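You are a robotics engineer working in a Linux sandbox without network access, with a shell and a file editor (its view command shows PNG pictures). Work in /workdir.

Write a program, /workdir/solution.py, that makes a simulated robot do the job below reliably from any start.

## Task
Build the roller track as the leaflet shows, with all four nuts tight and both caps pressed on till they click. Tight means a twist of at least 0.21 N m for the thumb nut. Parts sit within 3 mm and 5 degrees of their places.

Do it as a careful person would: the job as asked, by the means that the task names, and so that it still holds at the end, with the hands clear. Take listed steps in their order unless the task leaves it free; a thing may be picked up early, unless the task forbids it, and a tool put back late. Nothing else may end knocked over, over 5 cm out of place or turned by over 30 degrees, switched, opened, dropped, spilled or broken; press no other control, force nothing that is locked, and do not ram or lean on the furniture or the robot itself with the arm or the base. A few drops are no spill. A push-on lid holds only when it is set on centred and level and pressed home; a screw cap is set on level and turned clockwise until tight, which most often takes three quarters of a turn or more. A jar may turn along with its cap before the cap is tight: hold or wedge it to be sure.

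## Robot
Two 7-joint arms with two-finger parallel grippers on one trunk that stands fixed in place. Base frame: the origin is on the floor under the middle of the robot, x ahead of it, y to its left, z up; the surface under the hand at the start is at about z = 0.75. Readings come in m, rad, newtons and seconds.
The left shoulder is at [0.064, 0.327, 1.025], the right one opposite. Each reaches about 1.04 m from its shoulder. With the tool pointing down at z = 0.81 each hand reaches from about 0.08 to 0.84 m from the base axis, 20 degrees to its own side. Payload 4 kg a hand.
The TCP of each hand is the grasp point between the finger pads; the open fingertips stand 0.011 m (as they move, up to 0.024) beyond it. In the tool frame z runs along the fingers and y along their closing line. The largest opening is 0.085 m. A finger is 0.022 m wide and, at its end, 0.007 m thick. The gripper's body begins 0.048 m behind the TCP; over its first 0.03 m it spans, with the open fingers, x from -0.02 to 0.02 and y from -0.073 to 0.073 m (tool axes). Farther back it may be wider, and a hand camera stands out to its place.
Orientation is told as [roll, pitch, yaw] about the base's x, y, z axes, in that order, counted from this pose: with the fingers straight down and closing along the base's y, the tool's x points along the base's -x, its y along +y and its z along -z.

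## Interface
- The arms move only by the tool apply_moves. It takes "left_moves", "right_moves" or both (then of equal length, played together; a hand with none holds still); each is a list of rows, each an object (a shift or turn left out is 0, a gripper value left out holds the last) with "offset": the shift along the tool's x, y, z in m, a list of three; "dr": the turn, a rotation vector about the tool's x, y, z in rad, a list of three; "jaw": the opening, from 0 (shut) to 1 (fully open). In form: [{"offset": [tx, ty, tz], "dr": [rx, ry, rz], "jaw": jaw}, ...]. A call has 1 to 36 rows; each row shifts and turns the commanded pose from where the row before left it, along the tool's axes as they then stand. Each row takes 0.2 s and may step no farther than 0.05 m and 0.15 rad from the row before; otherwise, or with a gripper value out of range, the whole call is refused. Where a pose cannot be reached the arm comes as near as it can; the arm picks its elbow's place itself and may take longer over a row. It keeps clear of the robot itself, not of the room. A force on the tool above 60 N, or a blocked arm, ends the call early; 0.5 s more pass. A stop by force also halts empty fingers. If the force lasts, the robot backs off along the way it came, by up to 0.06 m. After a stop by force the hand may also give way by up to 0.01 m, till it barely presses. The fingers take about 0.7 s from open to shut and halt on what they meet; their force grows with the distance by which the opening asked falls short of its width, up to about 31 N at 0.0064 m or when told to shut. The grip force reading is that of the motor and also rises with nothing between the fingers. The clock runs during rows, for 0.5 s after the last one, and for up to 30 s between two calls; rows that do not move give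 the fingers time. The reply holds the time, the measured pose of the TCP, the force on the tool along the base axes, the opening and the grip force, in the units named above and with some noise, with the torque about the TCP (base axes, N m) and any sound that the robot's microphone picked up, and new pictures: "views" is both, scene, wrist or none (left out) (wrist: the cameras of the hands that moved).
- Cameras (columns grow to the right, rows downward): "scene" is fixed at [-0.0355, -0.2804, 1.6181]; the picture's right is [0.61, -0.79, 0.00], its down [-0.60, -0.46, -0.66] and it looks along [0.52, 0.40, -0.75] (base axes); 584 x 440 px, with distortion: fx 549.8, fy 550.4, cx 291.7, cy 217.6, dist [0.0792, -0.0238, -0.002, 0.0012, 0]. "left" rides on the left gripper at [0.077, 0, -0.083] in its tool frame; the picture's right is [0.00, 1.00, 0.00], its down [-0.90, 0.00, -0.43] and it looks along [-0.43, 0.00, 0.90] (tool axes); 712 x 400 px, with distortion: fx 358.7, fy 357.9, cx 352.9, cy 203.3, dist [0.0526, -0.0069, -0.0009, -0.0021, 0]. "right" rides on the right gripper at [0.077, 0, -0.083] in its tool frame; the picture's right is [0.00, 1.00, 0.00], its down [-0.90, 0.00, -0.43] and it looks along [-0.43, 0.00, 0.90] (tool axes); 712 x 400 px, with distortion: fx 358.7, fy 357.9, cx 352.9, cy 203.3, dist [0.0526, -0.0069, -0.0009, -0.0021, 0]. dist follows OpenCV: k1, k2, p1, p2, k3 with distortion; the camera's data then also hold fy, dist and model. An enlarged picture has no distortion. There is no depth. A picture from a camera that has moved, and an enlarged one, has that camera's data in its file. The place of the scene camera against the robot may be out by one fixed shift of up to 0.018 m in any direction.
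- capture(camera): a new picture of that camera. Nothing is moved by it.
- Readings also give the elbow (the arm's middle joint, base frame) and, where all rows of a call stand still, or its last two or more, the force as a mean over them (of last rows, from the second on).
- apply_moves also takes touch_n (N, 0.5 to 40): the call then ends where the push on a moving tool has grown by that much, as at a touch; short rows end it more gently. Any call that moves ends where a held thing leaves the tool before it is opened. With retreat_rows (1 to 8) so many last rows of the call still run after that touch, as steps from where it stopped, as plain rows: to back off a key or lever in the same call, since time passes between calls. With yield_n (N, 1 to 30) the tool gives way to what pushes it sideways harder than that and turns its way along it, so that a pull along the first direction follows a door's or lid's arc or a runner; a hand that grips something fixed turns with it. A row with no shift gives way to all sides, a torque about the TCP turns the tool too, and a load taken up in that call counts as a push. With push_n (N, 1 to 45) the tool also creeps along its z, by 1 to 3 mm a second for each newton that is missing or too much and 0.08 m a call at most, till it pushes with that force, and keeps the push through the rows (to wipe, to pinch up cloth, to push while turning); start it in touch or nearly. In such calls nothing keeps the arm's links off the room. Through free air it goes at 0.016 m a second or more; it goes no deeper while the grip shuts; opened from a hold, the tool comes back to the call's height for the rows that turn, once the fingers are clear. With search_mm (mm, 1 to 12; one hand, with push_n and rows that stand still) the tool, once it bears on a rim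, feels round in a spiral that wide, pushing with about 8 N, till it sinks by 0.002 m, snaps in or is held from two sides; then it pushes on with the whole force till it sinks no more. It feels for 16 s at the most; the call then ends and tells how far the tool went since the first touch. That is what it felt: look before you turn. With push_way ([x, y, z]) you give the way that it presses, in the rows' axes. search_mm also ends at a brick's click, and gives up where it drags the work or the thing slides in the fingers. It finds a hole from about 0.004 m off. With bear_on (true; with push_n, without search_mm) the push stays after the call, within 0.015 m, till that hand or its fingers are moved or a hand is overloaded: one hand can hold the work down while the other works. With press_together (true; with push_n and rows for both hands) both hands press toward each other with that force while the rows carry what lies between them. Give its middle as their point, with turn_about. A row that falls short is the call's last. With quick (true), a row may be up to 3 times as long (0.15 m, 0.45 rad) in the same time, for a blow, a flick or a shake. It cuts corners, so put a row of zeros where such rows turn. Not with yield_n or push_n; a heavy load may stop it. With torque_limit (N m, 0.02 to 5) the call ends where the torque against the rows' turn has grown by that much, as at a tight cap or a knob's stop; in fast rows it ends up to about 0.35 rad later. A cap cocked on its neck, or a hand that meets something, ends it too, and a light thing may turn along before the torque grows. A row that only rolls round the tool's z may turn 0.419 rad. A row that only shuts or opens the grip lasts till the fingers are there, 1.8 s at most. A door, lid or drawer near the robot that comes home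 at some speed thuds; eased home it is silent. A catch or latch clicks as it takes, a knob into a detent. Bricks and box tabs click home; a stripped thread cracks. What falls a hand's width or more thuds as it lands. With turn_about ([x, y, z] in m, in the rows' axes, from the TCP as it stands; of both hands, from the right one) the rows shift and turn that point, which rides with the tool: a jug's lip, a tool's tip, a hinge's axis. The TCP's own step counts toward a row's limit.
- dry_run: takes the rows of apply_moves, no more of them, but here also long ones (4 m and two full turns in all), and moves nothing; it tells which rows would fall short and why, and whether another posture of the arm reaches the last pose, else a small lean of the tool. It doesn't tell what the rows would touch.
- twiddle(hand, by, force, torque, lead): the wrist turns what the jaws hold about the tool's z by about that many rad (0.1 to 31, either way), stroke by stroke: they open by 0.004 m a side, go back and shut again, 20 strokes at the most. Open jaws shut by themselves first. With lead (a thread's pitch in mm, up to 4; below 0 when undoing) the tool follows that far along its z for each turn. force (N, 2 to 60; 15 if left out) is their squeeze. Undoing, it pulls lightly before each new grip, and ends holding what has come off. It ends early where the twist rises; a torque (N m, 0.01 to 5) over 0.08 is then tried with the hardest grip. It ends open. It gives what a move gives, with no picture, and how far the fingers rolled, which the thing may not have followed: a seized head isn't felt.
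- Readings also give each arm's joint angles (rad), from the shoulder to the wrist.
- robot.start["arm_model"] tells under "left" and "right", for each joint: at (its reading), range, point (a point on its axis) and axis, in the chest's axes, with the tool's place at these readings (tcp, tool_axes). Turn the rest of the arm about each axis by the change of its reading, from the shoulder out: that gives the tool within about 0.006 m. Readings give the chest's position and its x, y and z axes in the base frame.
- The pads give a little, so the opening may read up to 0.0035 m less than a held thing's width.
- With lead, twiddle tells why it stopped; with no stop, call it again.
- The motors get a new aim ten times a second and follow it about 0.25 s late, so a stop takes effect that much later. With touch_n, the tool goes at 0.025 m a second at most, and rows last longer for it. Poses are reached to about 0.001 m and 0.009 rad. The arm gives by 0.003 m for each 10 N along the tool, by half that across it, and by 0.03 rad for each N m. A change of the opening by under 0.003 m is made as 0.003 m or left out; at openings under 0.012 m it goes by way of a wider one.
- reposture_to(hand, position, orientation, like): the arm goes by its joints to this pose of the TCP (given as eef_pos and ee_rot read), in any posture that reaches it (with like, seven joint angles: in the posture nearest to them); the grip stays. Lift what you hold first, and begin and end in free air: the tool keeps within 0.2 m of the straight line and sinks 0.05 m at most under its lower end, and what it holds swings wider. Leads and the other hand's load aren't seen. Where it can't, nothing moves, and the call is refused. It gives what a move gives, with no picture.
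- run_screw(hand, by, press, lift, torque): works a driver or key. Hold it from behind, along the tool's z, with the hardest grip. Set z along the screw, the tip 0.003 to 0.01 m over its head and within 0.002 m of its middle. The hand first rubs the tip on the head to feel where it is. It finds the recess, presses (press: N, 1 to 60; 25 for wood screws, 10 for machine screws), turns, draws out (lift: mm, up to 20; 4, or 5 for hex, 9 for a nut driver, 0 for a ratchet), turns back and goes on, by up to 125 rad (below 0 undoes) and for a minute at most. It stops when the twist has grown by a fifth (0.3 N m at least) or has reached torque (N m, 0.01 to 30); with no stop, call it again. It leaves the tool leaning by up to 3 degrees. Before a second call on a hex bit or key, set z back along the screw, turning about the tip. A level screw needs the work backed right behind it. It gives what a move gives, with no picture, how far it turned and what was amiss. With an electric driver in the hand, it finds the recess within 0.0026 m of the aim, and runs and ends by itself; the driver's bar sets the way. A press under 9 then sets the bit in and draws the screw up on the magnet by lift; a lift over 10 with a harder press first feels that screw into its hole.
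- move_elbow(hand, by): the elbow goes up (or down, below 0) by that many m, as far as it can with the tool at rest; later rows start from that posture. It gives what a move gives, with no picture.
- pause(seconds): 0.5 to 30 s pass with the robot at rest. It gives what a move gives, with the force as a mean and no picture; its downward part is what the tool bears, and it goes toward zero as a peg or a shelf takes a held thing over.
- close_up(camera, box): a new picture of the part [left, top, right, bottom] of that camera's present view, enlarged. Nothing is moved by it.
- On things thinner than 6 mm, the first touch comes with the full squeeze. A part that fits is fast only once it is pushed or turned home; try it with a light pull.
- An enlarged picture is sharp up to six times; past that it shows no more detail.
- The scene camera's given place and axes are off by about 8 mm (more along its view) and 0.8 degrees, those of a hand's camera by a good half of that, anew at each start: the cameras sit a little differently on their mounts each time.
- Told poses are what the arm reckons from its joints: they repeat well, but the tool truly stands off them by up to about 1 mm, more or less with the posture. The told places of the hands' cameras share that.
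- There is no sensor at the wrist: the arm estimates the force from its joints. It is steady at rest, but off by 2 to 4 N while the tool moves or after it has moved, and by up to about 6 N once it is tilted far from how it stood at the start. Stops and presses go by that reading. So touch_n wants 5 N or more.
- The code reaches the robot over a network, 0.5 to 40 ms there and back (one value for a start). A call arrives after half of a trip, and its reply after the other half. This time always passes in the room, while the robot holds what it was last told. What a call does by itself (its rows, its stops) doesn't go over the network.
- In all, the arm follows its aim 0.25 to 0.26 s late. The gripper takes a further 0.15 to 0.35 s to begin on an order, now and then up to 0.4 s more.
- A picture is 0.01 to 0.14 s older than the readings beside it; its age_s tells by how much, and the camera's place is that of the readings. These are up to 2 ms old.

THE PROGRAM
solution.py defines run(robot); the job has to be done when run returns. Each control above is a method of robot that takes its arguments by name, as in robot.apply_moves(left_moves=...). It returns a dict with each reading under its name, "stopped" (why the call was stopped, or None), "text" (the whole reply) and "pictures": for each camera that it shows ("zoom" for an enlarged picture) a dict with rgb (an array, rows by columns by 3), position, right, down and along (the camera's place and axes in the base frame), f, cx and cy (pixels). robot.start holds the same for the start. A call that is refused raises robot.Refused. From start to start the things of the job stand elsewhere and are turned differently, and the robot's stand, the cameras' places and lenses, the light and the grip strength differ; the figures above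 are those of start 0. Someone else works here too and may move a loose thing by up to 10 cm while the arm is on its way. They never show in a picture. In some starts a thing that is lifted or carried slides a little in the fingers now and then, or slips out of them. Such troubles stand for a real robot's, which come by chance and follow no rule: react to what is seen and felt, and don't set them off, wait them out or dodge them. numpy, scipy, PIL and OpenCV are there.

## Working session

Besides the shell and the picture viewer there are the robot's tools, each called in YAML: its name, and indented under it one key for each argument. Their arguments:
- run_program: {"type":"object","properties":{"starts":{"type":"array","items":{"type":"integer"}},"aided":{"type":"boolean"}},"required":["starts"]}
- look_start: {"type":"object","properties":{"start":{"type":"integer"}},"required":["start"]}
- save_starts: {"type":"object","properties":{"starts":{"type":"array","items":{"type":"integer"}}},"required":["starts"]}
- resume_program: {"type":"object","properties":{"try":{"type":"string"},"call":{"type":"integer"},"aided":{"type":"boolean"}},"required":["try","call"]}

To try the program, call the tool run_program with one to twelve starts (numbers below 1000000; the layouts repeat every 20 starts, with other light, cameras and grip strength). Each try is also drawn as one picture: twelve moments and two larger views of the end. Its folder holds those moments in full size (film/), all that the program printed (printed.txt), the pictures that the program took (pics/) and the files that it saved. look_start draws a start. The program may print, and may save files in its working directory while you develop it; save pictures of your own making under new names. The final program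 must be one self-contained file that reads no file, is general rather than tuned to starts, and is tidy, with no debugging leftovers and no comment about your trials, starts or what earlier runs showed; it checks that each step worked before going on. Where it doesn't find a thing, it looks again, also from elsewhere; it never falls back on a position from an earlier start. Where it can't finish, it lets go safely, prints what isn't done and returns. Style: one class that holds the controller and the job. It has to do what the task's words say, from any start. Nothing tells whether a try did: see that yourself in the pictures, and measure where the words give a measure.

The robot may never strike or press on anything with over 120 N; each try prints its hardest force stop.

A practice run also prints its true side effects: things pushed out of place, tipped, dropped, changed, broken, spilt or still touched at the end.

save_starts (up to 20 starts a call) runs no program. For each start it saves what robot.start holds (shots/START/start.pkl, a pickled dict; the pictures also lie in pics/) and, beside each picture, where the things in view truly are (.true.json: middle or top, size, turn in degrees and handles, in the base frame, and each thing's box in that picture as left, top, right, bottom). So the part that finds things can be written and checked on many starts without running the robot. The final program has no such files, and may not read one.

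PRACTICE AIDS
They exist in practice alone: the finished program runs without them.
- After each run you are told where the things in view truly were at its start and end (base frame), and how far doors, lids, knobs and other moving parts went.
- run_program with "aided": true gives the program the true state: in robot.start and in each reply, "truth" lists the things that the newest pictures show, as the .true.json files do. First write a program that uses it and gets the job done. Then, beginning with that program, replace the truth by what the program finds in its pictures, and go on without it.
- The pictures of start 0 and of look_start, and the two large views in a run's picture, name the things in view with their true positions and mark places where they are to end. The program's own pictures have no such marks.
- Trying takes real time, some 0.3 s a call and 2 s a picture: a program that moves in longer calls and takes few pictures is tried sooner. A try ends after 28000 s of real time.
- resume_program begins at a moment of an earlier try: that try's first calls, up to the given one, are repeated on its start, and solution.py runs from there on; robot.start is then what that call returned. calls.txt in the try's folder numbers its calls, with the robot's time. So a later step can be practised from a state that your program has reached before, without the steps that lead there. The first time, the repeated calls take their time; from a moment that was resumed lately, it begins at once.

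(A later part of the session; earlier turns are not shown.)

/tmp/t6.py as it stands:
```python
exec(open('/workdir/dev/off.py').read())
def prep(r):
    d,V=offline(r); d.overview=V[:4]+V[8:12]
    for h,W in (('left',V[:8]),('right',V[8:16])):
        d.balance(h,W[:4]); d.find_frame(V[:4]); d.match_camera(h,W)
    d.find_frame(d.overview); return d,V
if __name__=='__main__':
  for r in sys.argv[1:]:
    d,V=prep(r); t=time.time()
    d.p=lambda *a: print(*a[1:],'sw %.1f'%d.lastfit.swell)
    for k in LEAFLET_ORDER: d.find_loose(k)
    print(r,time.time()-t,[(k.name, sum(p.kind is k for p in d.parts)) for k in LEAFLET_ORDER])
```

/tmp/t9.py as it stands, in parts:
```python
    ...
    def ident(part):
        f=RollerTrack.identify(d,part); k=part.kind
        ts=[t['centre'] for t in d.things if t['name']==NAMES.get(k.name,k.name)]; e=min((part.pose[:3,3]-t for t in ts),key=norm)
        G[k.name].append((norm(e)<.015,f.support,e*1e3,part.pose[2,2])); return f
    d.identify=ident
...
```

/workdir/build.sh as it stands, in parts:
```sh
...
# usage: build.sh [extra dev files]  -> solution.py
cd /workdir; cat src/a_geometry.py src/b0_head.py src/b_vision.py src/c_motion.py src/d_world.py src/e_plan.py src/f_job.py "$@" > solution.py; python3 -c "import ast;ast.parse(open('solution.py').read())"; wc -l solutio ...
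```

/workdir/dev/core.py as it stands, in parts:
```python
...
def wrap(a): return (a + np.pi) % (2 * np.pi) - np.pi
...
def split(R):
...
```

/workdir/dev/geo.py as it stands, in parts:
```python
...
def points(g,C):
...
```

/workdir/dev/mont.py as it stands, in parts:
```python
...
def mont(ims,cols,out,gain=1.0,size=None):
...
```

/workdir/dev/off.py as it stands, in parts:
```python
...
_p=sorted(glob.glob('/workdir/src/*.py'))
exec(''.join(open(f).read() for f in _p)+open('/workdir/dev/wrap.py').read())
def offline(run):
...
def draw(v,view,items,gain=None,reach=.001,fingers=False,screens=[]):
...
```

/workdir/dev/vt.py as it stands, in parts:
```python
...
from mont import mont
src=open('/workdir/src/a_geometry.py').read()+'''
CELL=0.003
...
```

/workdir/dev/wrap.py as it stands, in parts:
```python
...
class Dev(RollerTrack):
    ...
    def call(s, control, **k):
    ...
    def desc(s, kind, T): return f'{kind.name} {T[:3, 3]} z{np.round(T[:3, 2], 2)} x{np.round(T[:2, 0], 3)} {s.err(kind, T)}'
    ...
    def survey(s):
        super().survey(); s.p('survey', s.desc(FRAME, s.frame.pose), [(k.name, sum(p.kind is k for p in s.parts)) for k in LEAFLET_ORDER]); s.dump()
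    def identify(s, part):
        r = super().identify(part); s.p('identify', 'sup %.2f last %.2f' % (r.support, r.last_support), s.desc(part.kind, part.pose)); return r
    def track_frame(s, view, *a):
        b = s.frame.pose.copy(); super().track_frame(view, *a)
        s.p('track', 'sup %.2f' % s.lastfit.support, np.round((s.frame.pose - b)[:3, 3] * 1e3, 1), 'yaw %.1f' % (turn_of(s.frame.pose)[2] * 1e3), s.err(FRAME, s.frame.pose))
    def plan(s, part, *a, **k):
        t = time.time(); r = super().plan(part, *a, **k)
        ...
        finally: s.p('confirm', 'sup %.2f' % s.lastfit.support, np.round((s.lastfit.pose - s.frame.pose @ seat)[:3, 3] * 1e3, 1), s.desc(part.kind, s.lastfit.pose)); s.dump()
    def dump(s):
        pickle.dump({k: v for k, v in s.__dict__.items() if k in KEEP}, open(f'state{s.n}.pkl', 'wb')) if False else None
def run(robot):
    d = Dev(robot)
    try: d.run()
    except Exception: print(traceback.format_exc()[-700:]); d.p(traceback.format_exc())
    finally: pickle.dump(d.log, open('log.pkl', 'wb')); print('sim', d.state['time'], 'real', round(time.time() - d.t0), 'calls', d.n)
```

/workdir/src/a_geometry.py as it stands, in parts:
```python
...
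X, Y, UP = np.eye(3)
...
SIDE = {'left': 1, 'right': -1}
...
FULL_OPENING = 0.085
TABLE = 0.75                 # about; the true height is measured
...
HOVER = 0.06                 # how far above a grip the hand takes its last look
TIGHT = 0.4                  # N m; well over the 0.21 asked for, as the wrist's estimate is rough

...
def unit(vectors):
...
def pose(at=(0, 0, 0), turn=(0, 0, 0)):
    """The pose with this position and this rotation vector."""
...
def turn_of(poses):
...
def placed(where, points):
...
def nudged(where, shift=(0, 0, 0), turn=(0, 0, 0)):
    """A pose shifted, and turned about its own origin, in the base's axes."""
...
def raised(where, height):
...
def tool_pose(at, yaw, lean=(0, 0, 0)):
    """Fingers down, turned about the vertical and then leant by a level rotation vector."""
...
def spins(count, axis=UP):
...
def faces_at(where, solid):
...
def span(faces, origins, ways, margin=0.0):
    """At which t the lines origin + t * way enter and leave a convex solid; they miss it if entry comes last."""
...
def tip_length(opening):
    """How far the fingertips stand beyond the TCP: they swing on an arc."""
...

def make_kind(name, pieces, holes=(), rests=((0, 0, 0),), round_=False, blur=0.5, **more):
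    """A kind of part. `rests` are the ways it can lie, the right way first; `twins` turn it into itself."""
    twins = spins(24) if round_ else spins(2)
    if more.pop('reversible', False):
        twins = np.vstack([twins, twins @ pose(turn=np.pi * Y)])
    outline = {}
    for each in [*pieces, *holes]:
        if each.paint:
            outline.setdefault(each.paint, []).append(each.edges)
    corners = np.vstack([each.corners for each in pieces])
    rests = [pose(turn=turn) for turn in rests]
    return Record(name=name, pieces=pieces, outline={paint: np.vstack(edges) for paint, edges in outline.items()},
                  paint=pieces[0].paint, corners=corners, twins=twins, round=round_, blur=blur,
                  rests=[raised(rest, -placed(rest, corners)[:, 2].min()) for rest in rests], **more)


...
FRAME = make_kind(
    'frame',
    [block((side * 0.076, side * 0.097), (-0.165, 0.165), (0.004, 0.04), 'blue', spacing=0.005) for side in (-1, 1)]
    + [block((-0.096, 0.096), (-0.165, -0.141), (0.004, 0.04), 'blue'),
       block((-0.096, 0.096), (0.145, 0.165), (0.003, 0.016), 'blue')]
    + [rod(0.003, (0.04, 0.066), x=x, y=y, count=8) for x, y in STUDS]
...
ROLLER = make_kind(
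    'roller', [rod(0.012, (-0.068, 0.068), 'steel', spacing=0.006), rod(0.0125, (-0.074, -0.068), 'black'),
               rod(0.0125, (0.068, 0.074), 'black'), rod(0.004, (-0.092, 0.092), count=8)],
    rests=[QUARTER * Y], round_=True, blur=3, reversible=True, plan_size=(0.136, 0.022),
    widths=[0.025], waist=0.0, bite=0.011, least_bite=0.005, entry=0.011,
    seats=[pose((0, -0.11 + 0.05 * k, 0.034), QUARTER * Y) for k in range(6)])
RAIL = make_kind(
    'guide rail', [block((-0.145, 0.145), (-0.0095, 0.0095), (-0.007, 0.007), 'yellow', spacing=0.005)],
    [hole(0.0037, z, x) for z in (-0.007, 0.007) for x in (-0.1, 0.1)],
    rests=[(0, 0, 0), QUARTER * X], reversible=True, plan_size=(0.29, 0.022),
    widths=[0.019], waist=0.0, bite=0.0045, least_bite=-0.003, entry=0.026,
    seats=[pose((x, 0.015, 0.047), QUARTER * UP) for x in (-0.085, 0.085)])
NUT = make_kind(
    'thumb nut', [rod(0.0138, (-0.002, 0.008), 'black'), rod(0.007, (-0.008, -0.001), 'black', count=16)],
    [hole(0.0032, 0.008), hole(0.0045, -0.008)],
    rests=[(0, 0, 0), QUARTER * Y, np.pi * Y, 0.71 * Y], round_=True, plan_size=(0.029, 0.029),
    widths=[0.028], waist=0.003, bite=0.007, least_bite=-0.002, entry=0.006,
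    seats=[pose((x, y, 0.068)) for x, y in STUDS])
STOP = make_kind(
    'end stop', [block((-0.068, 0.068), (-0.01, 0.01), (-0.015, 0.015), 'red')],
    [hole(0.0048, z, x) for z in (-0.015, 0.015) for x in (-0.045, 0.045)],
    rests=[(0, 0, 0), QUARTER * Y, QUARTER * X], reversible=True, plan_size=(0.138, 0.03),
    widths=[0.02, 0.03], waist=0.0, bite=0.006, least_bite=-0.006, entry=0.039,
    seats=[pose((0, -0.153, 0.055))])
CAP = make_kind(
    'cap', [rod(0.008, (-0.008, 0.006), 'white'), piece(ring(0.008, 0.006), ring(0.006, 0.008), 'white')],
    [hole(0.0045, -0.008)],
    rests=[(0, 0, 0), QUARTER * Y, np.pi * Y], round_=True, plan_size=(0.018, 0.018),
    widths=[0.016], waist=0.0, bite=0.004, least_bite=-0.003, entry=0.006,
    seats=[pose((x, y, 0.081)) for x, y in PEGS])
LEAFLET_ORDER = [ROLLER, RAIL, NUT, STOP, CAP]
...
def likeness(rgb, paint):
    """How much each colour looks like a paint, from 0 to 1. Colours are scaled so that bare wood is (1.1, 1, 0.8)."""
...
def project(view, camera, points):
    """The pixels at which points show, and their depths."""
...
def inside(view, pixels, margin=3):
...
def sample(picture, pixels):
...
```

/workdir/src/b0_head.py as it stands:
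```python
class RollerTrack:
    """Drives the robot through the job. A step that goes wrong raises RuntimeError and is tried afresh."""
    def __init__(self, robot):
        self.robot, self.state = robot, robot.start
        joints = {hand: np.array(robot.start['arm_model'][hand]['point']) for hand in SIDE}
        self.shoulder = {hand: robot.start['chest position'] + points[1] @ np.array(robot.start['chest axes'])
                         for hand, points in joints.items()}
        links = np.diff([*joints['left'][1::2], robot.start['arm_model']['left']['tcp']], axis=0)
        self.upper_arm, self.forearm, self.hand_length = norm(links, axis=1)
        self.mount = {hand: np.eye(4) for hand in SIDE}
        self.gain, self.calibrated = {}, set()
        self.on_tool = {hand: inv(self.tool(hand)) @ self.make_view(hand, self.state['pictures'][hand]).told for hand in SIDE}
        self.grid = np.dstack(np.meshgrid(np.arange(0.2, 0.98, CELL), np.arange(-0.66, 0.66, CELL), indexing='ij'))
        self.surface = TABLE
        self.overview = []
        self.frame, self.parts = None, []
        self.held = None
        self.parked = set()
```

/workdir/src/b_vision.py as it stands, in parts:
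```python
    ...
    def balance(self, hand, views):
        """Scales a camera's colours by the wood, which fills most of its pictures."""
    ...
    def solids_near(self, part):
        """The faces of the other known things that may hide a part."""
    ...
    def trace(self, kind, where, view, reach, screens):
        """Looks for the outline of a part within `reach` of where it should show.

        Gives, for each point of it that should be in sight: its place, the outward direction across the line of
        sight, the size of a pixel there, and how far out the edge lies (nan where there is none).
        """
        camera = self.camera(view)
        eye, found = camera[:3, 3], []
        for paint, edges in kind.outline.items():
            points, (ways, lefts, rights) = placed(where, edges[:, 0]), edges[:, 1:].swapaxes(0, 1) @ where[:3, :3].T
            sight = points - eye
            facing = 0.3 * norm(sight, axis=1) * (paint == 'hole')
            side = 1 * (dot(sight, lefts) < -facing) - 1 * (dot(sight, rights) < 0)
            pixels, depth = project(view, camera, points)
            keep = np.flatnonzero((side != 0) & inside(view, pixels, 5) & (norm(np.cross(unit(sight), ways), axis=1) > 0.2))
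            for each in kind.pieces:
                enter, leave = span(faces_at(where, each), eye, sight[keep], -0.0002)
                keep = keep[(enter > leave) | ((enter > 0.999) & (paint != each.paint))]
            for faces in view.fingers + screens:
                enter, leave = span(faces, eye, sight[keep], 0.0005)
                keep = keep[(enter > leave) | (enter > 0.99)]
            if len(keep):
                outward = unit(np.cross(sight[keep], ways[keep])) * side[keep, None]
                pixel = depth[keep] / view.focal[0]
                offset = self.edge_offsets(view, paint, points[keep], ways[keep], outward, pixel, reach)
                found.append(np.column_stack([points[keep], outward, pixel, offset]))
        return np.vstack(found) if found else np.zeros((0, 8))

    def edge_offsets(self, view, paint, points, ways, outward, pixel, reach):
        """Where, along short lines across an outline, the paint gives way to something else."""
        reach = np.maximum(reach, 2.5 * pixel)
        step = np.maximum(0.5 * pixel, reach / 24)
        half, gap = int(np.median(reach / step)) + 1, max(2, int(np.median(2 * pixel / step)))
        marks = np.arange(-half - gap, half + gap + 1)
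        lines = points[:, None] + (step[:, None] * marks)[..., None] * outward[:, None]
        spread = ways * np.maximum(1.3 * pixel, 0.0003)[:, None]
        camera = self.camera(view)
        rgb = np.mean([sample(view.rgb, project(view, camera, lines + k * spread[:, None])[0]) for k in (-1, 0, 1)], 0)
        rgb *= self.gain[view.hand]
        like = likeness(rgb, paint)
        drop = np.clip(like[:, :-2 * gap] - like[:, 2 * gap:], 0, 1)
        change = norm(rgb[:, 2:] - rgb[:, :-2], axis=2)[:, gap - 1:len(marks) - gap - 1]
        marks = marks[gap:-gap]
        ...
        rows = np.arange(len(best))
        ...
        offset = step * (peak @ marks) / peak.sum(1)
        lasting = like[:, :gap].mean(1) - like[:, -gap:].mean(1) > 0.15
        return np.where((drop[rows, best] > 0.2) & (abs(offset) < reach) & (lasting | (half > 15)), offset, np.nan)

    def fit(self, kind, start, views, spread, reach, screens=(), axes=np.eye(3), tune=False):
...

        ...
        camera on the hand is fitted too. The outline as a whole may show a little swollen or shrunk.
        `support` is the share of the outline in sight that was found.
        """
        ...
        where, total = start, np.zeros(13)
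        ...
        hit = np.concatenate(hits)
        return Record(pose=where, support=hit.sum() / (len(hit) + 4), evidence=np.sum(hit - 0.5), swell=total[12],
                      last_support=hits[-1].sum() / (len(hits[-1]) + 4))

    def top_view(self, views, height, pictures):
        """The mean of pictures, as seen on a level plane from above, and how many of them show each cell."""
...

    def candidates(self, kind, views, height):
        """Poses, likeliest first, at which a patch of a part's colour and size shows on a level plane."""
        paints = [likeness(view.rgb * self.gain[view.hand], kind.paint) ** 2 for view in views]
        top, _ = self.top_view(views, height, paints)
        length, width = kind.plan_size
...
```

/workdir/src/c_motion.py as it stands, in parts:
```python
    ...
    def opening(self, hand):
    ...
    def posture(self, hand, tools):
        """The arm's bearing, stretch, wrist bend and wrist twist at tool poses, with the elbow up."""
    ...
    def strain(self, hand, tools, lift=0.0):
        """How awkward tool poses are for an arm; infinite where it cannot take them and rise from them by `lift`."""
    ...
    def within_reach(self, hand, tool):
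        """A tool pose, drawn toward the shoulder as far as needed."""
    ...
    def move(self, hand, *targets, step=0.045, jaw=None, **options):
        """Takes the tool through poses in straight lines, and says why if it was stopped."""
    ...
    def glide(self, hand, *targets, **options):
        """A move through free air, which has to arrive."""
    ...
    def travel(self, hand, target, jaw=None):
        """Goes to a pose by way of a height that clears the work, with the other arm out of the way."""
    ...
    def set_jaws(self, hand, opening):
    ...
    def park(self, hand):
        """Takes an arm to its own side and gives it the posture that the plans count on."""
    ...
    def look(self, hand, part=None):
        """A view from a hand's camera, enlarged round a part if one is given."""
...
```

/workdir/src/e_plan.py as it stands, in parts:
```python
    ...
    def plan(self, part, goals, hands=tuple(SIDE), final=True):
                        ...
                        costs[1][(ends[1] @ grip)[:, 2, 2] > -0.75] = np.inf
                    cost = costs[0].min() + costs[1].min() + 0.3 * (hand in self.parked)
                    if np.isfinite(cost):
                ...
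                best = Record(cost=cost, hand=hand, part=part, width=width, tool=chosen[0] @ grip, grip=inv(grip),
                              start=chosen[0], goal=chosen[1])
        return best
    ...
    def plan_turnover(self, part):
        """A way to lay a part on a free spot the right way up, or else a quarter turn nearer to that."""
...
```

View /tmp/a.png

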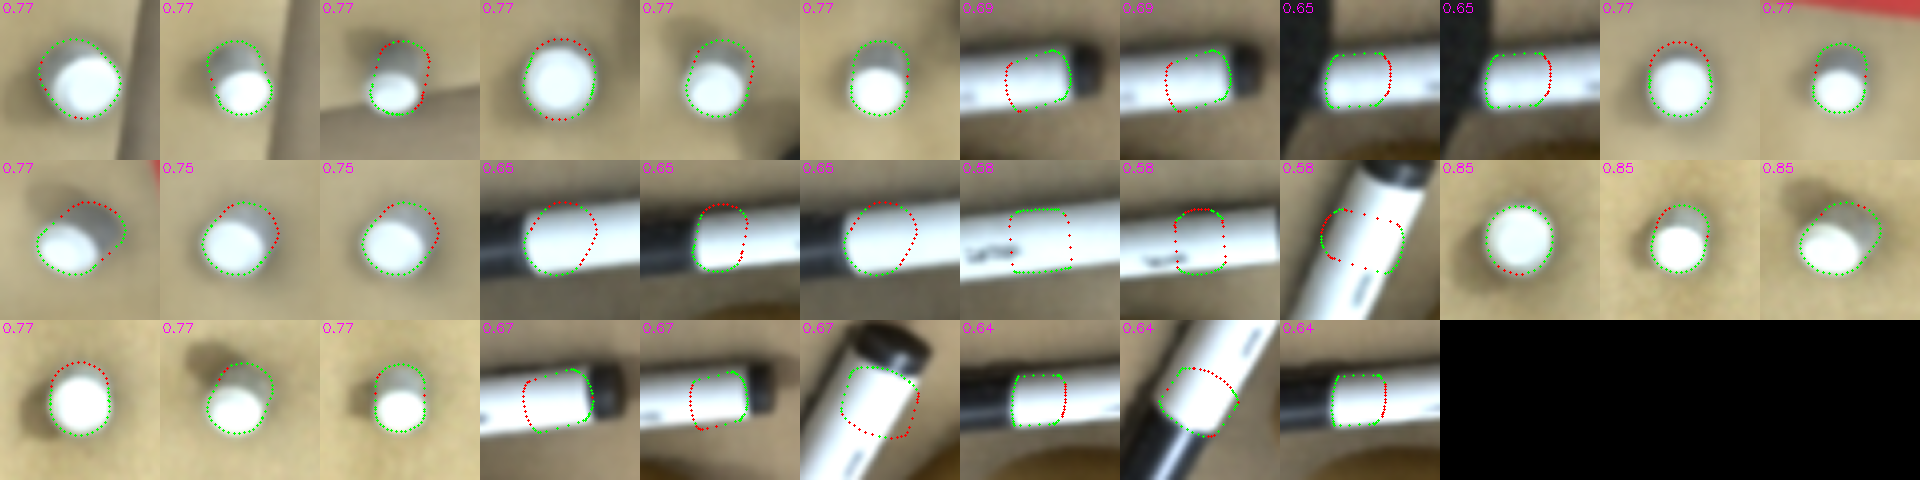

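```bash
cd /workdir && python3 - <<'EOF'
p='src/b_vision.py'; s=open(p).read()
s=s.replace("""        lasting = like[:, :gap].mean(1) - like[:, -gap:].mean(1) > 0.15
        return np.where((drop[rows, best] > 0.2) & (abs(offset) < reach) & (lasting | (half > 15)), offset, np.nan)""",
"""        return np.where((drop[rows, best] > 0.2) & (abs(offset) < reach), offset, np.nan), like[:, -1]""")
s=s.replace("""                offset = self.edge_offsets(view, paint, points[keep], ways[keep], outward, pixel, reach)
                found.append(np.column_stack([points[keep], outward, pixel, offset]))
        return np.vstack(found) if found else np.zeros((0, 8))""","""                offset, beyond = self.edge_offsets(view, paint, points[keep], ways[keep], outward, pixel, reach)
                found.append(np.column_stack([points[keep], outward, pixel, offset, beyond * (paint != 'hole')]))
        return np.vstack(found) if found else np.zeros((0, 9))""")
s=s.replace("""        sight, the size of a pixel there, and how far out the edge lies (nan where there is none).""",
"""        sight, the size of a pixel there, how far out the edge lies (nan if none), and how like the paint it is beyond.""")
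s=s.replace('''the paint gives way to something else."""''','''the paint gives way, and how like it their outer ends are."""''')
s=s.replace("""        `support` is the share of the outline in sight that was found.""","""        `support` is the share of the outline in sight that was found, `spill` the share with more of the paint outside.""")
s=s.replace("""swell=total[12],
                      last_support""","""spill=np.vstack(traces)[:, 8].sum() / (len(hit) + 4),
                      last_support""")
s=s.replace("""    def candidates(self, kind, views, height):""","""    def candidates(self, kind, views, height, paints):""")
s=s.replace("""        paints = [likeness(view.rgb * self.gain[view.hand], kind.paint) ** 2 for view in views]
        top, _ = self.top_view(views, height, paints)""","""        masks = [np.max([likeness(view.rgb * self.gain[view.hand], paint) for paint in paints], 0) ** 2 for view in views]
        top, _ = self.top_view(views, height, masks)""")
open(p,'w').write(s)
EOF
cat > src/d_world.py <<'EOF'

    # ------------------------------------------------------------ knowing where things are

    def known(self):
        return [self.frame] + self.parts if self.frame else []

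    def seated(self, kind=None):
        return [part for part in self.parts if part.seat is not None and (kind is None or part.kind is kind)]

    def survey(self):
        """Looks over the whole table with both hands, each time from other places, and finds the frame and the parts."""
        self.overview = []
        ahead = (0, 0.08, -0.08)[self.surveys % 3]
        self.surveys += 1
        for hand in ('right', 'left'):
            for x, y, yaw in ((0.5, 0.34, 1.57), (0.54, 0.16, 1.57), (0.54, -0.02, 1.57), (0.42, 0.08, 0.2)):
                spot = tool_pose((x + ahead, y * SIDE[hand], TABLE + 0.29), yaw * SIDE[hand])
                self.travel(hand, self.within_reach(hand, spot), jaw=FULL_OPENING)
                self.overview.append(self.look(hand))
            if hand not in self.calibrated:
                self.balance(hand, self.overview[-4:])
                self.find_frame()
                self.calibrate(hand)
        self.find_frame()
        self.back_edge = max(self.back_edge, self.frame.pose[0, 3] + 0.11)
        self.parts = self.seated()
        for kind in LEAFLET_ORDER:
            self.find_loose(kind)

    def loaded_frame(self):
        """The frame's shape, with what is seated on it as things that hide its outline."""
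        load = [Record(faces=faces_at(part.seat, each), paint=None) for part in self.seated() for each in part.kind.pieces]
        return Record(**{**vars(FRAME), 'pieces': FRAME.pieces + load})

    def find_frame(self):
        paints = ['blue'] + [kind.paint for kind in (RAIL, STOP) if self.seated(kind)]
        guesses = [nudged(guess, (self.surface - guess[2, 3]) * UP, turn * UP) for turn in (0, np.pi)
                   for guess in self.candidates(FRAME, self.overview, self.surface + 0.04, paints)[:2]]
        fits = [self.fit(self.loaded_frame(), guess, self.overview, [0.02, 0.02, 0.005, 0.001, 0.001, 0.1], 0.015)
                for guess in guesses + ([self.frame.pose] if self.frame else [])]
        if not fits or max(fit.support for fit in fits) < 0.2:
            raise RuntimeError('the frame is not in sight')
        self.move_frame(max(fits, key=lambda fit: fit.evidence).pose)

    def move_frame(self, where):
        self.frame = self.frame or Record(kind=FRAME)
        self.frame.pose = pose(where[:3, 3], np.arctan2(where[1, 0], where[0, 0]) * UP)
        for part in self.seated():
            part.pose = self.frame.pose @ part.seat

    def calibrate(self, hand):
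        """Finds how a camera sits on its hand, from views of the frame from several sides."""
        side, middle = SIDE[hand], self.frame.pose[:3, 3] + 0.03 * UP
        bearing = self.posture(hand, tool_pose(middle, 0)).bearing
        views = [view for view in self.overview if view.hand == hand]
        for twist, lean in ((0.8, (0, 0)), (1.6, (-0.5, 0)), (2.4, (0, 0.45)), (3.9, (0, 0))):
            tool = tool_pose(middle, bearing + twist * side)
            tool = tool @ pose(turn=(lean[1] * side, lean[0], 0))
            camera = tool @ self.on_tool[hand]
            aim = camera[:3, 3] + 0.27 * unit(camera[:3, 2] - 0.15 * camera[:3, 1])
            self.travel(hand, self.within_reach(hand, nudged(tool, middle - aim)))
            views.append(self.look(hand))
        self.match_camera(hand, views)

    def match_camera(self, hand, views):
        """Fits the frame, with its pegs at either end, together with the place of a camera on its hand."""
        matches = []
        for turn in (0, np.pi):
            where, self.mount[hand] = nudged(self.frame.pose, turn=turn * UP), np.eye(4)
            for reach in (0.015, 0.008, 0.003):
                fit = self.fit(FRAME, where, views, [0.02, 0.02, 0.02, 0.001, 0.001, 0.1], reach, tune=True)
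                where = fit.pose
            matches.append((fit, self.mount[hand]))
        fit, self.mount[hand] = max(matches, key=lambda match: match[0].evidence)
        if fit.support < 0.7:
            self.mount[hand] = np.eye(4)
            raise RuntimeError(f'the {hand} camera could not be matched to the frame')
        self.move_frame(fit.pose)
        self.surface = fit.pose[2, 3]
        self.calibrated.add(hand)

    def track_frame(self, view, moved=0.004):
        """Follows small shifts of the frame, which stands loose."""
        spread = [moved / 2, moved / 2, 0.0005, 1e-4, 1e-4, 2 * moved]
        screens = [faces_at(part.pose, each) for part in self.parts if part.seat is None for each in part.kind.pieces]
        if self.held:
            screens += [faces_at(view.tool @ self.held.grip, each) for each in self.held.part.kind.pieces]
        fit = self.fit(self.loaded_frame(), self.frame.pose, [view], spread, moved, screens)
        if fit.support < 0.45 and moved < 0.01:
            return self.track_frame(view, 0.015)
        if fit.support < 0.35:
            raise RuntimeError('the frame is not where it was')
        self.move_frame(fit.pose)

    def find_loose(self, kind):
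        """Adds the parts of a kind that show best in the overview, on the table or on top of the work."""
        missing, found = len(kind.seats) - len(self.seated(kind)), []
        for lift in (0, 0.045) if missing else ():
            for guess in self.candidates(kind, self.overview, self.surface + kind.rests[0][2, 3] + lift, [kind.paint]):
                part = Record(kind=kind, pose=guess, seat=None, home=False, views=self.best_views(guess[:3, 3]))
                if not self.taken(part):
                    fit = self.identify(part)
                    found.append((fit.support - 1.5 * fit.spill, len(found), part))
        for score, _, part in sorted(found, reverse=True):
            if missing and score > 0.4 and not self.taken(part):
                self.parts.append(part)
                missing -= 1

    def best_views(self, point):
        """The views of the overview that show a point largest, past the fingers."""
        shown = []
        for view in self.overview:
            camera = self.camera(view)
            pixel, _ = project(view, camera, point)
            spans = [span(faces, camera[:3, 3], point - camera[:3, 3], 0.003) for faces in view.fingers]
            if inside(view, pixel, 15) and all(enter > leave for enter, leave in spans):
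                shown.append((norm(point - camera[:3, 3]), len(shown), view))
        return [view for _, _, view in sorted(shown)[:4]]

    def taken(self, part):
        """Whether a place is off the table's height or filled by something else that is known."""
        middle = part.pose[:3, 3]
        return not part.views or not -0.008 < middle[2] - self.surface < 0.11 or any(
            np.all(faces[:, :3] @ middle - faces[:, 3] < 0.003) for faces in self.solids_near(part))

    def identify(self, part):
        """Works out from its views where a loose part is and how it lies, preferring the plainest way that fits."""
        kind, screens = part.kind, self.solids_near(part)
        long = kind.plan_size[0] > 0.1
        shift = [0.01, 0.01, 0.004 if kind is ROLLER else 0.01]

        def fit(guess, tilt, reach=0.004):
            return self.fit(kind, guess, part.views, shift + [tilt, tilt, 0.2], reach, screens)

        def better(best, others, margin):
            other = max(others, key=lambda each: each.evidence, default=best)
            return other if other.evidence > best.evidence + margin * (abs(best.evidence) + 25) else best

        first = fit(part.pose, 0.03, 0.012 if long else 0.006)
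        lengthwise = first.pose[:3, 2 if kind.round else 0]
        there = pose(first.pose[:3, 3], np.arctan2(lengthwise[1], lengthwise[0]) * UP)
        best = fit(there @ pose(turn=turn_of(kind.rests[0])), 1e-5)
        doubtful = best.support < 0.75
        for rest in kind.rests[1:]:
            headed = abs(rest[2, 0]) < 0.5 if long else abs(rest[2, 2]) > 0.99
            guesses = there @ spins(1 if headed else 8) @ pose(turn=turn_of(rest)) if headed or doubtful else ()
            best = better(best, [fit(guess, 1e-5) for guess in guesses], 0.08)
        best = better(best, [fit(each.pose, 0.1 if long else 0.3) for each in (first, best)], 0.12)
        part.pose = self.unspun(best.pose) if kind.round else best.pose
        return best

    @staticmethod
    def unspun(where):
        """The pose of a round part, turned about its axis so that its y is level."""
        tilt, heading = np.arccos(np.clip(where[2, 2], -1, 1)), np.arctan2(where[1, 2], where[0, 2])
        return pose(where[:3, 3], heading * UP) @ pose(turn=tilt * Y)
EOF
cat > src/f_job.py <<'EOF'

    # ------------------------------------------------------------ handling parts

    def approach(self, part, seat):
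        """Brings a hand over a loose part, and looks and plans again until the plan fits what it sees."""
        for looks in range(5):
            plan = self.plan(part, [self.frame.pose @ seat]) or self.plan_turnover(part)
            over = self.within_reach(plan.hand, self.backed_off(plan.tool, HOVER))
            error = inv(self.tool(plan.hand)) @ over
            if looks and plan.hand not in self.parked and norm(error[:3, 3]) < 0.012 and norm(turn_of(error)) < 0.3:
                return plan
            self.travel(plan.hand, over, jaw=plan.width + 0.03)
            part.views = part.views[-3:] + [self.look(plan.hand, part)]
            if self.identify(part).last_support < 0.45:
                raise RuntimeError(f'the {part.kind.name} is not where it was')
        raise RuntimeError(f'the {part.kind.name} looks different each time')

    @staticmethod
    def backed_off(tool, distance):
        """A tool pose drawn upward in the plane of the finger pads."""
        return nudged(tool, distance * unit(UP - tool[2, 1] * tool[:3, 1]))

    def holds(self, plan):
        return abs(self.opening(plan.hand) - plan.width + 0.0005) < 0.003

    def close_on(self, plan):
        """Lowers the fingers round a part and closes them on it."""
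        hand, name = plan.hand, plan.part.kind.name
        self.glide(hand, self.backed_off(plan.tool, 0.028), step=0.02, jaw=plan.width + 0.011)
        if self.move(hand, plan.tool, step=0.005, touch_n=7) and norm((self.tool(hand) - plan.tool)[:3, 3]) > 0.003:
            raise RuntimeError(f'the fingers met something above the {name}')
        self.set_jaws(hand, 0)
        if not self.holds(plan):
            raise RuntimeError(f'the fingers did not close on the {name} as they should')

    def pick_up(self, plan):
        self.close_on(plan)
        tool = self.tool(plan.hand)
        plan.grip[:3, 3] += (inv(tool) @ plan.tool)[:3, 3] * [1, 0, 1]
        plan.grip = nudged(plan.grip, turn=turn_of(inv(tool) @ plan.tool) * Y)
        self.held = plan
        self.parts = [part for part in self.parts if part is not plan.part]
        self.glide(plan.hand, self.backed_off(tool, 0.02), step=0.01)

    def measure_in_hand(self):
        """Finds where the held part is now: it may have slid in the fingers."""
        plan = self.held
        tool, part = self.tool(plan.hand), plan.part
        if not self.holds(plan):
            raise RuntimeError(f'the {part.kind.name} has slipped')
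        part.pose = tool @ plan.grip
        view = self.look(plan.hand, part)
        for slide, swing in ((0.001, 0.02), (0.006, 0.2)):
            fit = self.fit(part.kind, part.pose, [view], [slide, 0.0007, slide, 0.01, swing, 0.01], 2 * slide,
                           axes=tool[:3, :3])
            if fit.support > 0.65:
                break
        if fit.support < 0.45:
            raise RuntimeError(f'the {part.kind.name} does not sit in the fingers as it should')
        plan.grip = inv(tool) @ fit.pose

    def withdraw(self, hand):
        """Opens the fingers a little, and draws the hand up."""
        self.set_jaws(hand, self.opening(hand) + 0.011)
        self.glide(hand, self.within_reach(hand, self.backed_off(self.tool(hand), 0.025)), step=0.013)
        self.glide(hand, self.within_reach(hand, raised(self.tool(hand), 0.05)), jaw=0.06)

    def let_go(self):
        plan, self.held = self.held, None
        plan.part.pose, plan.part.views = self.tool(plan.hand) @ plan.grip, []
        self.parts.append(plan.part)
        self.withdraw(plan.hand)

    def lay_down(self, where):
        """Sets the held part down at a pose on the table, feeling for the surface."""
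        hand = self.held.hand
        target = where @ inv(self.held.grip)
        self.travel(hand, raised(target, 0.02))
        self.move(hand, raised(target, -0.012), step=0.003, touch_n=6)
        self.let_go()

    def insert(self, seat):
        """Lowers the held part into its seat, after measuring both it and the frame from just above."""
        plan = self.held
        hand, kind = plan.hand, plan.part.kind
        twin = min(kind.twins, key=lambda each: norm(self.frame.pose @ seat @ each - plan.goal))

        def aim(height):
            return raised(self.frame.pose @ seat @ twin @ inv(plan.grip), height)

        for attempt in range(4):
            self.travel(hand, aim(kind.entry + 0.012))
            self.measure_in_hand()
            self.track_frame(self.look(hand))
            self.move(hand, aim(kind.entry + 0.005), aim(-0.003), step=0.004, touch_n=7)
            gap = (self.tool(hand) - aim(0))[2, 3]
            if gap < 0.0025:
                return self.let_go()
        raise RuntimeError(f'the {kind.name} does not go into its seat')

    def confirm(self, part, hand, seat):
        """Checks by sight that a part sits in its seat, and counts it as part of the work from then on."""
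        self.track_frame(self.look(hand))
        part.pose = self.frame.pose @ seat
        part.views = [self.look(hand, part)]
        fit = self.fit(part.kind, part.pose, part.views, [0.002] * 3 + [0.03] * 3, 0.004, self.solids_near(part))
        error = inv(part.pose) @ fit.pose
        if fit.support < 0.45 or norm(error[:3, 3]) > 0.003 or norm(turn_of(error)) > 0.06:
            raise RuntimeError(f'the {part.kind.name} is not in its seat')
        part.seat = seat

    # ------------------------------------------------------------ the steps of the job

    def fit_part(self, kind, seat):
        """Fetches the loose part of a kind that is nearest to the work, turns it over if need be, and seats it."""
        loose = [part for part in self.parts if part.kind is kind and part.seat is None]
        if not loose:
            raise RuntimeError(f'no loose {kind.name} is in sight')
        part = min(loose, key=lambda each: norm((each.pose - self.frame.pose)[:2, 3]))
        for _ in range(4):
            plan = self.approach(part, seat)
            self.pick_up(plan)
            if plan.final:
                self.insert(seat)
                return self.confirm(part, plan.hand, seat)
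            self.lay_down(plan.goal)
            part.views = [self.look(plan.hand, part)]
            self.identify(part)
        raise RuntimeError(f'the {kind.name} could not be turned the right way up')

    def upright_grip(self, point):
        """The hand and the upright tool pose that reach a point most easily, and how hard that is."""
        tools = np.array([tool_pose(point, yaw) for yaw in np.arange(24) * np.pi / 12])
        costs = {hand: self.strain(hand, tools, 0.02) + 0.3 * (1 + tools[:, 0, 0]) + 0.1 * (hand in self.parked) for hand in SIDE}
        hand = min(costs, key=lambda each: costs[each].min())
        return hand, tools[np.argmin(costs[hand])], costs[hand].min()

    def draw_nearer(self):
        """Slides the work toward the robot by its near rail, as far as there is room, till all studs are in easy reach."""
        rail = min(self.seated(RAIL), key=lambda part: part.pose[0, 3])
        way = -self.frame.pose[:3, 0] * np.sign(self.frame.pose[0, 0])
        studs = [(self.frame.pose @ seat)[:3, 3] + 0.02 * UP for seat in NUT.seats]
        distance = next((each for each in np.arange(0, 0.12, 0.005)
                         if all(self.upright_grip(stud + each * way)[2] < 0.5 for stud in studs)), 0.12)
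        for part in self.parts:
            corners = placed(part.pose, part.kind.corners) - self.frame.pose[:3, 3]
            across = corners @ np.cross(way, UP)
            if part.seat is None and across.min() < 0.175 and across.max() > -0.175 and np.mean(corners @ way) > 0.097:
                distance = min(distance, np.min(corners @ way) - 0.097 - (0.035 if part.kind is RAIL else 0))
        plan = self.plan(rail, [rail.pose]) if distance > 0.004 else None
        if plan:
            self.travel(plan.hand, self.backed_off(plan.tool, HOVER), jaw=plan.width + 0.03)
            self.close_on(plan)
            start = self.tool(plan.hand)
            self.move(plan.hand, nudged(start, (distance + 0.003) * way), step=0.006)
            self.move_frame(nudged(self.frame.pose, (self.tool(plan.hand) - start)[:3, 3] * [1, 1, 0]))
            self.withdraw(plan.hand)
            self.survey()

    def screw_down(self, nut):
        """Turns a nut that sits on its stud down until it is tight."""
        def grip():
            return nut.pose[:3, 3] + (NUT.waist - NUT.bite + tip_length(0.028)) * UP

        hand, tool, _ = self.upright_grip(grip())
        self.travel(hand, raised(tool, 0.03), jaw=0.045)
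        self.track_frame(self.look(hand))
        tool[:3, 3] = grip()
        self.move(hand, tool, step=0.005, touch_n=7)
        for _ in range(8):
            reply = self.call('twiddle', hand=hand, by=20, lead=1.0, torque=TIGHT)
            if 'rose to the torque' in reply['text']:
                break
        else:
            raise RuntimeError('the nut does not get tight')
        self.withdraw(hand)
        self.confirm(nut, hand, raised(nut.seat, -0.006))

    def press_home(self, cap):
        """Presses a cap that sits on its peg with the closed fingertips until it clicks."""
        def above(height):
            return cap.pose[:3, 3] + (0.008 + tip_length(0) + height) * UP

        hand, tool, _ = self.upright_grip(above(0))
        self.travel(hand, raised(tool, 0.02), jaw=0)
        tool[:3, 3] = above(0.003)
        self.glide(hand, tool, step=0.01)
        for force in (20, 30, 40, 45):
            reply = self.call('apply_moves', **{hand + '_moves': [{}] * 8}, push_n=force)
            if 'snap' in reply['text']:
                break
        else:
            raise RuntimeError('the cap did not click')
        self.withdraw(hand)
        self.confirm(cap, hand, raised(cap.seat, -0.003))

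    def open_seats(self, kind):
        return [seat for seat in kind.seats if all(norm((seat - part.seat)[:2, 3]) > 0.01 for part in self.seated(kind))]

    def build(self):
        """Does, in the leaflet's order, whatever is not yet done."""
        for kind in LEAFLET_ORDER:
            while self.open_seats(kind):
                if kind in (RAIL, NUT) and self.seated(RAIL):
                    self.draw_nearer()
                self.fit_part(kind, min(self.open_seats(kind), key=lambda seat: round((self.frame.pose @ seat)[0, 3], 1)))
            for part in self.seated(kind):
                if not part.home and kind.fastened:
                    self.screw_down(part) if kind is NUT else self.press_home(part)
                part.home = True

    def recover(self):
        """Puts back what a hand still holds, and draws both hands clear."""
        if self.held and self.opening(self.held.hand) > 0.008:
            self.lay_down(self.held.start)
        self.held = None
        for hand in SIDE.keys() - self.parked:
            self.withdraw(hand)

    def run(self):
        for _ in range(ATTEMPTS):
            try:
                self.recover()
                self.survey()
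                self.build()
                break
            except (RuntimeError, self.robot.Refused) as trouble:
                self.report(trouble)
        self.recover()
        for hand in SIDE:
            self.park(hand)
        for kind in LEAFLET_ORDER:
            missing = len(kind.seats) - sum(part.home for part in self.seated(kind))
            if missing:
                print(f'Not done: {missing} of {len(kind.seats)} {kind.name}s.')

    def report(self, trouble):
        print(f'At {self.state["time"]:.0f} s: {trouble}.')


def run(robot):
    RollerTrack(robot).run()
EOF
python3 - <<'EOF'
p='/workdir/src/b0_head.py'; s=open(p).read()
s=s.replace("        self.overview = []\n","        self.overview, self.surveys = [], 0\n        self.back_edge = 0.0\n")
open(p,'w').write(s)
p='/workdir/src/a_geometry.py'; s=open(p).read()
s=s.replace("blur=0.5, **more):","blur=0.5, fastened=False, **more):").replace("blur=blur,","blur=blur, fastened=fastened,")
s=s.replace("round_=True, plan_size=(0.029","round_=True, fastened=True, plan_size=(0.029").replace("round_=True, plan_size=(0.018","round_=True, fastened=True, plan_size=(0.018")
s=s.replace("TIGHT = 0.4 ","ATTEMPTS = 3\nTIGHT = 0.4 ")
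open(p,'w').write(s)
p='/workdir/src/e_plan.py'; s=open(p).read()
s=s.replace("0.3 * (hand in self.parked)","0.15 * (hand in self.parked)").replace("start=chosen[0], goal=chosen[1])","start=chosen[0], goal=chosen[1], final=final)")
open(p,'w').write(s)
p='/workdir/src/f_job.py'; s=open(p).read()
s=s.replace("if kind in (RAIL, NUT) and self.seated(RAIL):","if (kind is RAIL or kind is NUT) and self.seated(RAIL):")
open(p,'w').write(s)
p='/workdir/dev/wrap.py'; s=open(p).read()
s=s.replace("""        r = super().identify(part); s.p('identify', 'sup %.2f last %.2f' % (r.support, r.last_support), s.desc(part.kind, part.pose)); return r""",
"""        r = super().identify(part)
        if not s.insurvey: s.p('identify', 'sup %.2f last %.2f' % (r.support, r.last_support), s.desc(part.kind, part.pose))
        part.score = (r.support, r.spill); return r
    def report(s, t): s.p('TROUBLE', t); super().report(t)
    insurvey = False""")
s=s.replace("""        super().survey(); s.p('survey', s.desc(FRAME, s.frame.pose), [(k.name, sum(p.kind is k for p in s.parts)) for k in LEAFLET_ORDER]); s.dump()""",
"""        s.insurvey = True
        try: super().survey()
        finally: s.insurvey = False
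        s.p('survey', s.desc(FRAME, s.frame.pose), [(k.name[:5], [round(float(p.score[0] - 1.5 * p.score[1]), 2) for p in s.parts if p.kind is k and p.seat is None]) for k in LEAFLET_ORDER])""")
s=s.replace("; s.dump()","")
s=s[:s.index("    def dump(s)")]+s[s.index("def run(robot)"):]
open(p,'w').write(s)
EOF
sed -i 's/d.find_frame(V\[:4\])/d.overview=V[:4]; d.find_frame()/; s/d.find_frame(d.overview)/d.overview=V[:4]+V[8:12]; d.find_frame()/' /tmp/t6.py
sed -i 's/G\[k.name\].append((norm(e)<.015,f.support,/G[k.name].append((norm(e)<.015,f.support-1.5*f.spill,/; s/np.round(\[x\[1\] for x in T\],2),.false/np.round(sorted([x[1] for x in T])[::-1][:7],2),"n",sum(p.kind is k for p in d.parts),'"'"'false/' /tmp/t9.py
time python3 /tmp/t9.py 009_start17 009_start10 009_start11
```

```text
start17 roller true [0.61 0.61 0.6  0.58 0.57 0.55] n 6 false [0.27 0.18] maxerr [3.1 1.9 2.2] zz 
start17 guide  true [0.85 0.85 0.75] n 2 false [0.41 0.29] maxerr [1.1 1.4 2.1] zz [1. 1. 1.]
start17 thumb  true [0.94 0.94 0.88 0.83 0.72 0.72] n 4 false [0.58 0.47] maxerr [1.1 2.6 4.6] zz [ 1.  1.  1.  1. -1.  1.]
start17 end st true [0.96 0.94] n 1 false [] maxerr [0.4 1.5 1.6] zz [1. 1.]
start17 cap true [0.85 0.78] n 2 false [0.51 0.44] maxerr [0.3 1.3 1.9] zz [1.   0.99]
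start10 roller true [0.74 0.7  0.68 0.67 0.66 0.63 0.32] n 6 false [0.24 0.24] maxerr [ 2.4  2.1 13.9] zz 
start10 guide  true [0.94 0.88 0.88] n 2 false [0.37 0.37] maxerr [0.1 1.4 5.1] zz [ 1. -0. -0.]
start10 thumb  true [0.91 0.86 0.86 0.84 0.83 0.82] n 4 false [0.32 0.02] maxerr [1.6 0.7 1.7] zz [1.   1.   1.   1.   1.   0.99]
start10 end st true [0.81 0.81] n 1 false [] maxerr [0.8 0.1 0.4] zz [1. 1.]
start10 cap true [0.77 0.77] n 2 false [0.56 0.53] maxerr [1.8 0.5 1.5] zz [1. 1.]
start11 roller true [0.72 0.72 0.71 0.71 0.7  0.7  0.69] n 6 false [ 0.14 -0.03] maxerr [1.9 1.2 3.4] zz 
start11 guide  true [0.94 0.94 0.9 ] n 2 false [0.34 0.33] maxerr [0.1 0.3 0.8] zz [1. 1. 1.]
start11 thumb  true [0.95 0.91 0.89 0.81 0.75 0.7  0.52] n 4 false [0.46 0.42] maxerr [3.2 3.2 6.3] zz [ 1.    1.    1.    1.   -1.   -1.   -0.04]
start11 end st true [0.97 0.97] n 1 false [] maxerr [0.3 0.5 1.3] zz [1. 1.]
start11 cap true [0.77 0.74] n 2 false [0.7  0.63] maxerr [2.2 2.1 6.5] zz [1. 1.]
real	1m29.713s
user	1m29.412s
sys	0m0.566s
```

```bash
cd /workdir && cat > /tmp/t8.py <<'EOF'
exec(open('/tmp/t6.py').read().split("if __name__")[0])
ims=[]
d,V=prep('009_start11'); d.p=lambda *a:None
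for k in LEAFLET_ORDER[:-1]: d.find_loose(k)
L=[]
def ident(part):
    f=RollerTrack.identify(d,part); L.append((f.support-1.5*f.spill,len(L),part)); return f
d.identify=ident; d.find_loose(CAP)
for sup,_,p in sorted(L,reverse=True)[:4]:
    print(round(sup,2),p.pose[:3,3],len(p.views))
    v=p.views[0]; im=draw(d,v,[(CAP,p.pose)]); u=project(v,d.camera(v),p.pose[:3,3])[0]; c=cv2.getRectSubPix(im,(100,60),(float(u[0]),float(u[1]))); ims.append(cv2.resize(c,None,fx=3.5,fy=3.5))
d,V=prep('009_start10'); d.p=lambda *a:None; d.find_loose(RAIL)
p=[p for p in d.parts if abs(p.pose[2,2])<.5][0]; print(p.pose[:3,3])
for v in p.views: ims.append(draw(d,v,[(RAIL,p.pose)]))
mont(ims,4,'/tmp/a.png',size=(450,260))
EOF
python3 /tmp/t8.py
```

```text
0.77 [ 0.5087 -0.3721  0.7653] 4
0.74 [ 0.3558 -0.4191  0.7595] 1
0.7 [ 0.372  -0.4013  0.8018] 1
0.63 [0.4269 0.2848 0.7834] 4
[0.42   0.1314 0.7701]
```

View /tmp/a.png

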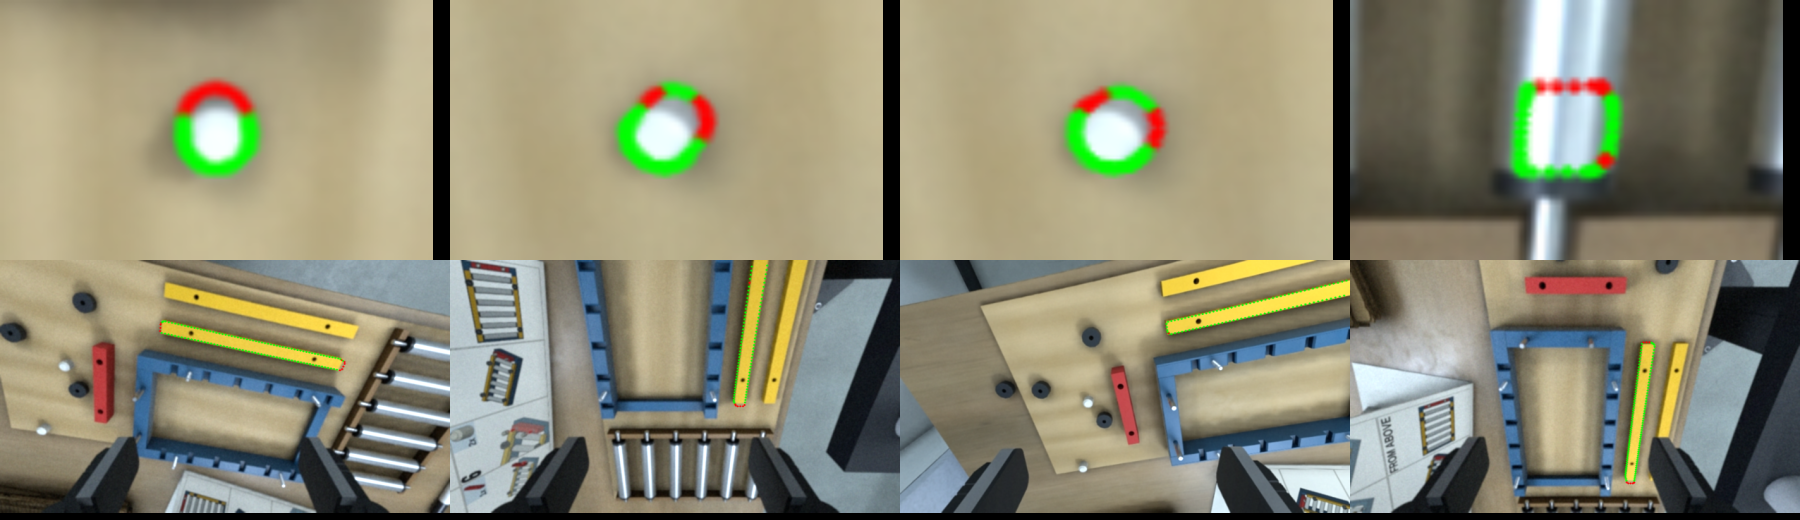

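```bash
cd /workdir && cat > /tmp/t8.py <<'EOF'
exec(open('/tmp/t6.py').read().split("if __name__")[0])
ims=[]
for r in ('009_start10','009_start17'):
  d,V=prep(r); d.p=lambda *a:None
  t=[t for t in d.things if 'rail' in t['name']][0]; c=np.array(t['centre'])+[0,0,.006]
  for v in (V[2],V[3],V[7]):
    cam=d.camera(v); P=c+np.outer(np.arange(-.022,.0221,.002),X); u=project(v,cam,P[None])[0]; rgb=sample(v.rgb,u)[0]*d.gain[v.hand]
    L=np.log(rgb+.06); L2=np.log(rgb+.01); print(r,np.round(cam[:3,3]-c,2)); print(' g',np.round(rgb[:,1]*10).astype(int)); print(' c',np.round((L[:,2]-L[:,0])*10).astype(int))
    im=draw(d,v,[]); m=u[0,11]; ims.append(cv2.resize(cv2.getRectSubPix(im,(110,70),(float(m[0]),float(m[1]))),None,fx=4,fy=4))
mont(ims,3,'/tmp/a.png')
EOF
python3 /tmp/t8.py
```

```text
009_start10 [ 0.12 -0.23  0.36]
 g [10 10  9  9  8  9 12 14 15 15 15 15 15 15 15 13  8  5  5  5  6  6  6]
 c [ -4  -4  -4  -4  -4  -5  -8 -10 -10 -11 -11 -11 -11 -11 -11 -11 -13 -12  -6  -3  -3  -3  -3]
009_start10 [-0.08 -0.07  0.35]
 g [ 9  9  9  8  7  7 10 15 15 15 15 15 15 15 15 14  9  6  6  6  7  7  7]
 c [ -4  -4  -4  -4  -5  -9 -12 -11 -12 -12 -12 -12 -12 -12 -12 -11  -9  -5  -4  -4  -4  -4  -4]
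009_start10 [0.22 0.03 0.28]
 g [ 9  9  9  9  9 10 12 14 14 14 14 14 14 14 14 11  7  5  5  4  4  3  3]
 c [ -4  -4  -4  -4  -4  -6  -8 -10 -11 -11 -11 -11 -11 -11 -11 -11 -16 -16 -15 -16 -11  -7   0]
009_start17 [ 0.12 -0.13  0.35]
 g [11 10  9  8  7  8 13 14 14 14 14 15 15 14 14 11  6  5  5  5  6  6  6]
 c [ -4  -4  -4  -4  -5  -7  -9 -12 -12 -12 -12 -12 -12 -12 -11 -12 -15  -9  -5  -4  -4  -4  -4]
009_start17 [-0.08  0.03  0.35]
 g [ 7  7  6  6  6  8 14 15 15 15 15 15 15 15 14  8  5  5  6  6  6  6  7]
 c [ -5  -5  -5  -5  -8 -15 -11 -12 -12 -12 -12 -12 -12 -12 -10  -9  -6  -4  -4  -5  -4  -4  -4]
009_start17 [0.22 0.02 0.27]
 g [10 11 10 10  9 10 14 15 15 15 15 15 15 15 15 10  6  6  6  5  4  4  4]
 c [ -4  -4  -4  -4  -4  -7 -10 -12 -12 -12 -12 -12 -12 -12 -11 -13 -18 -14 -14 -13  -9  -5   0]
```

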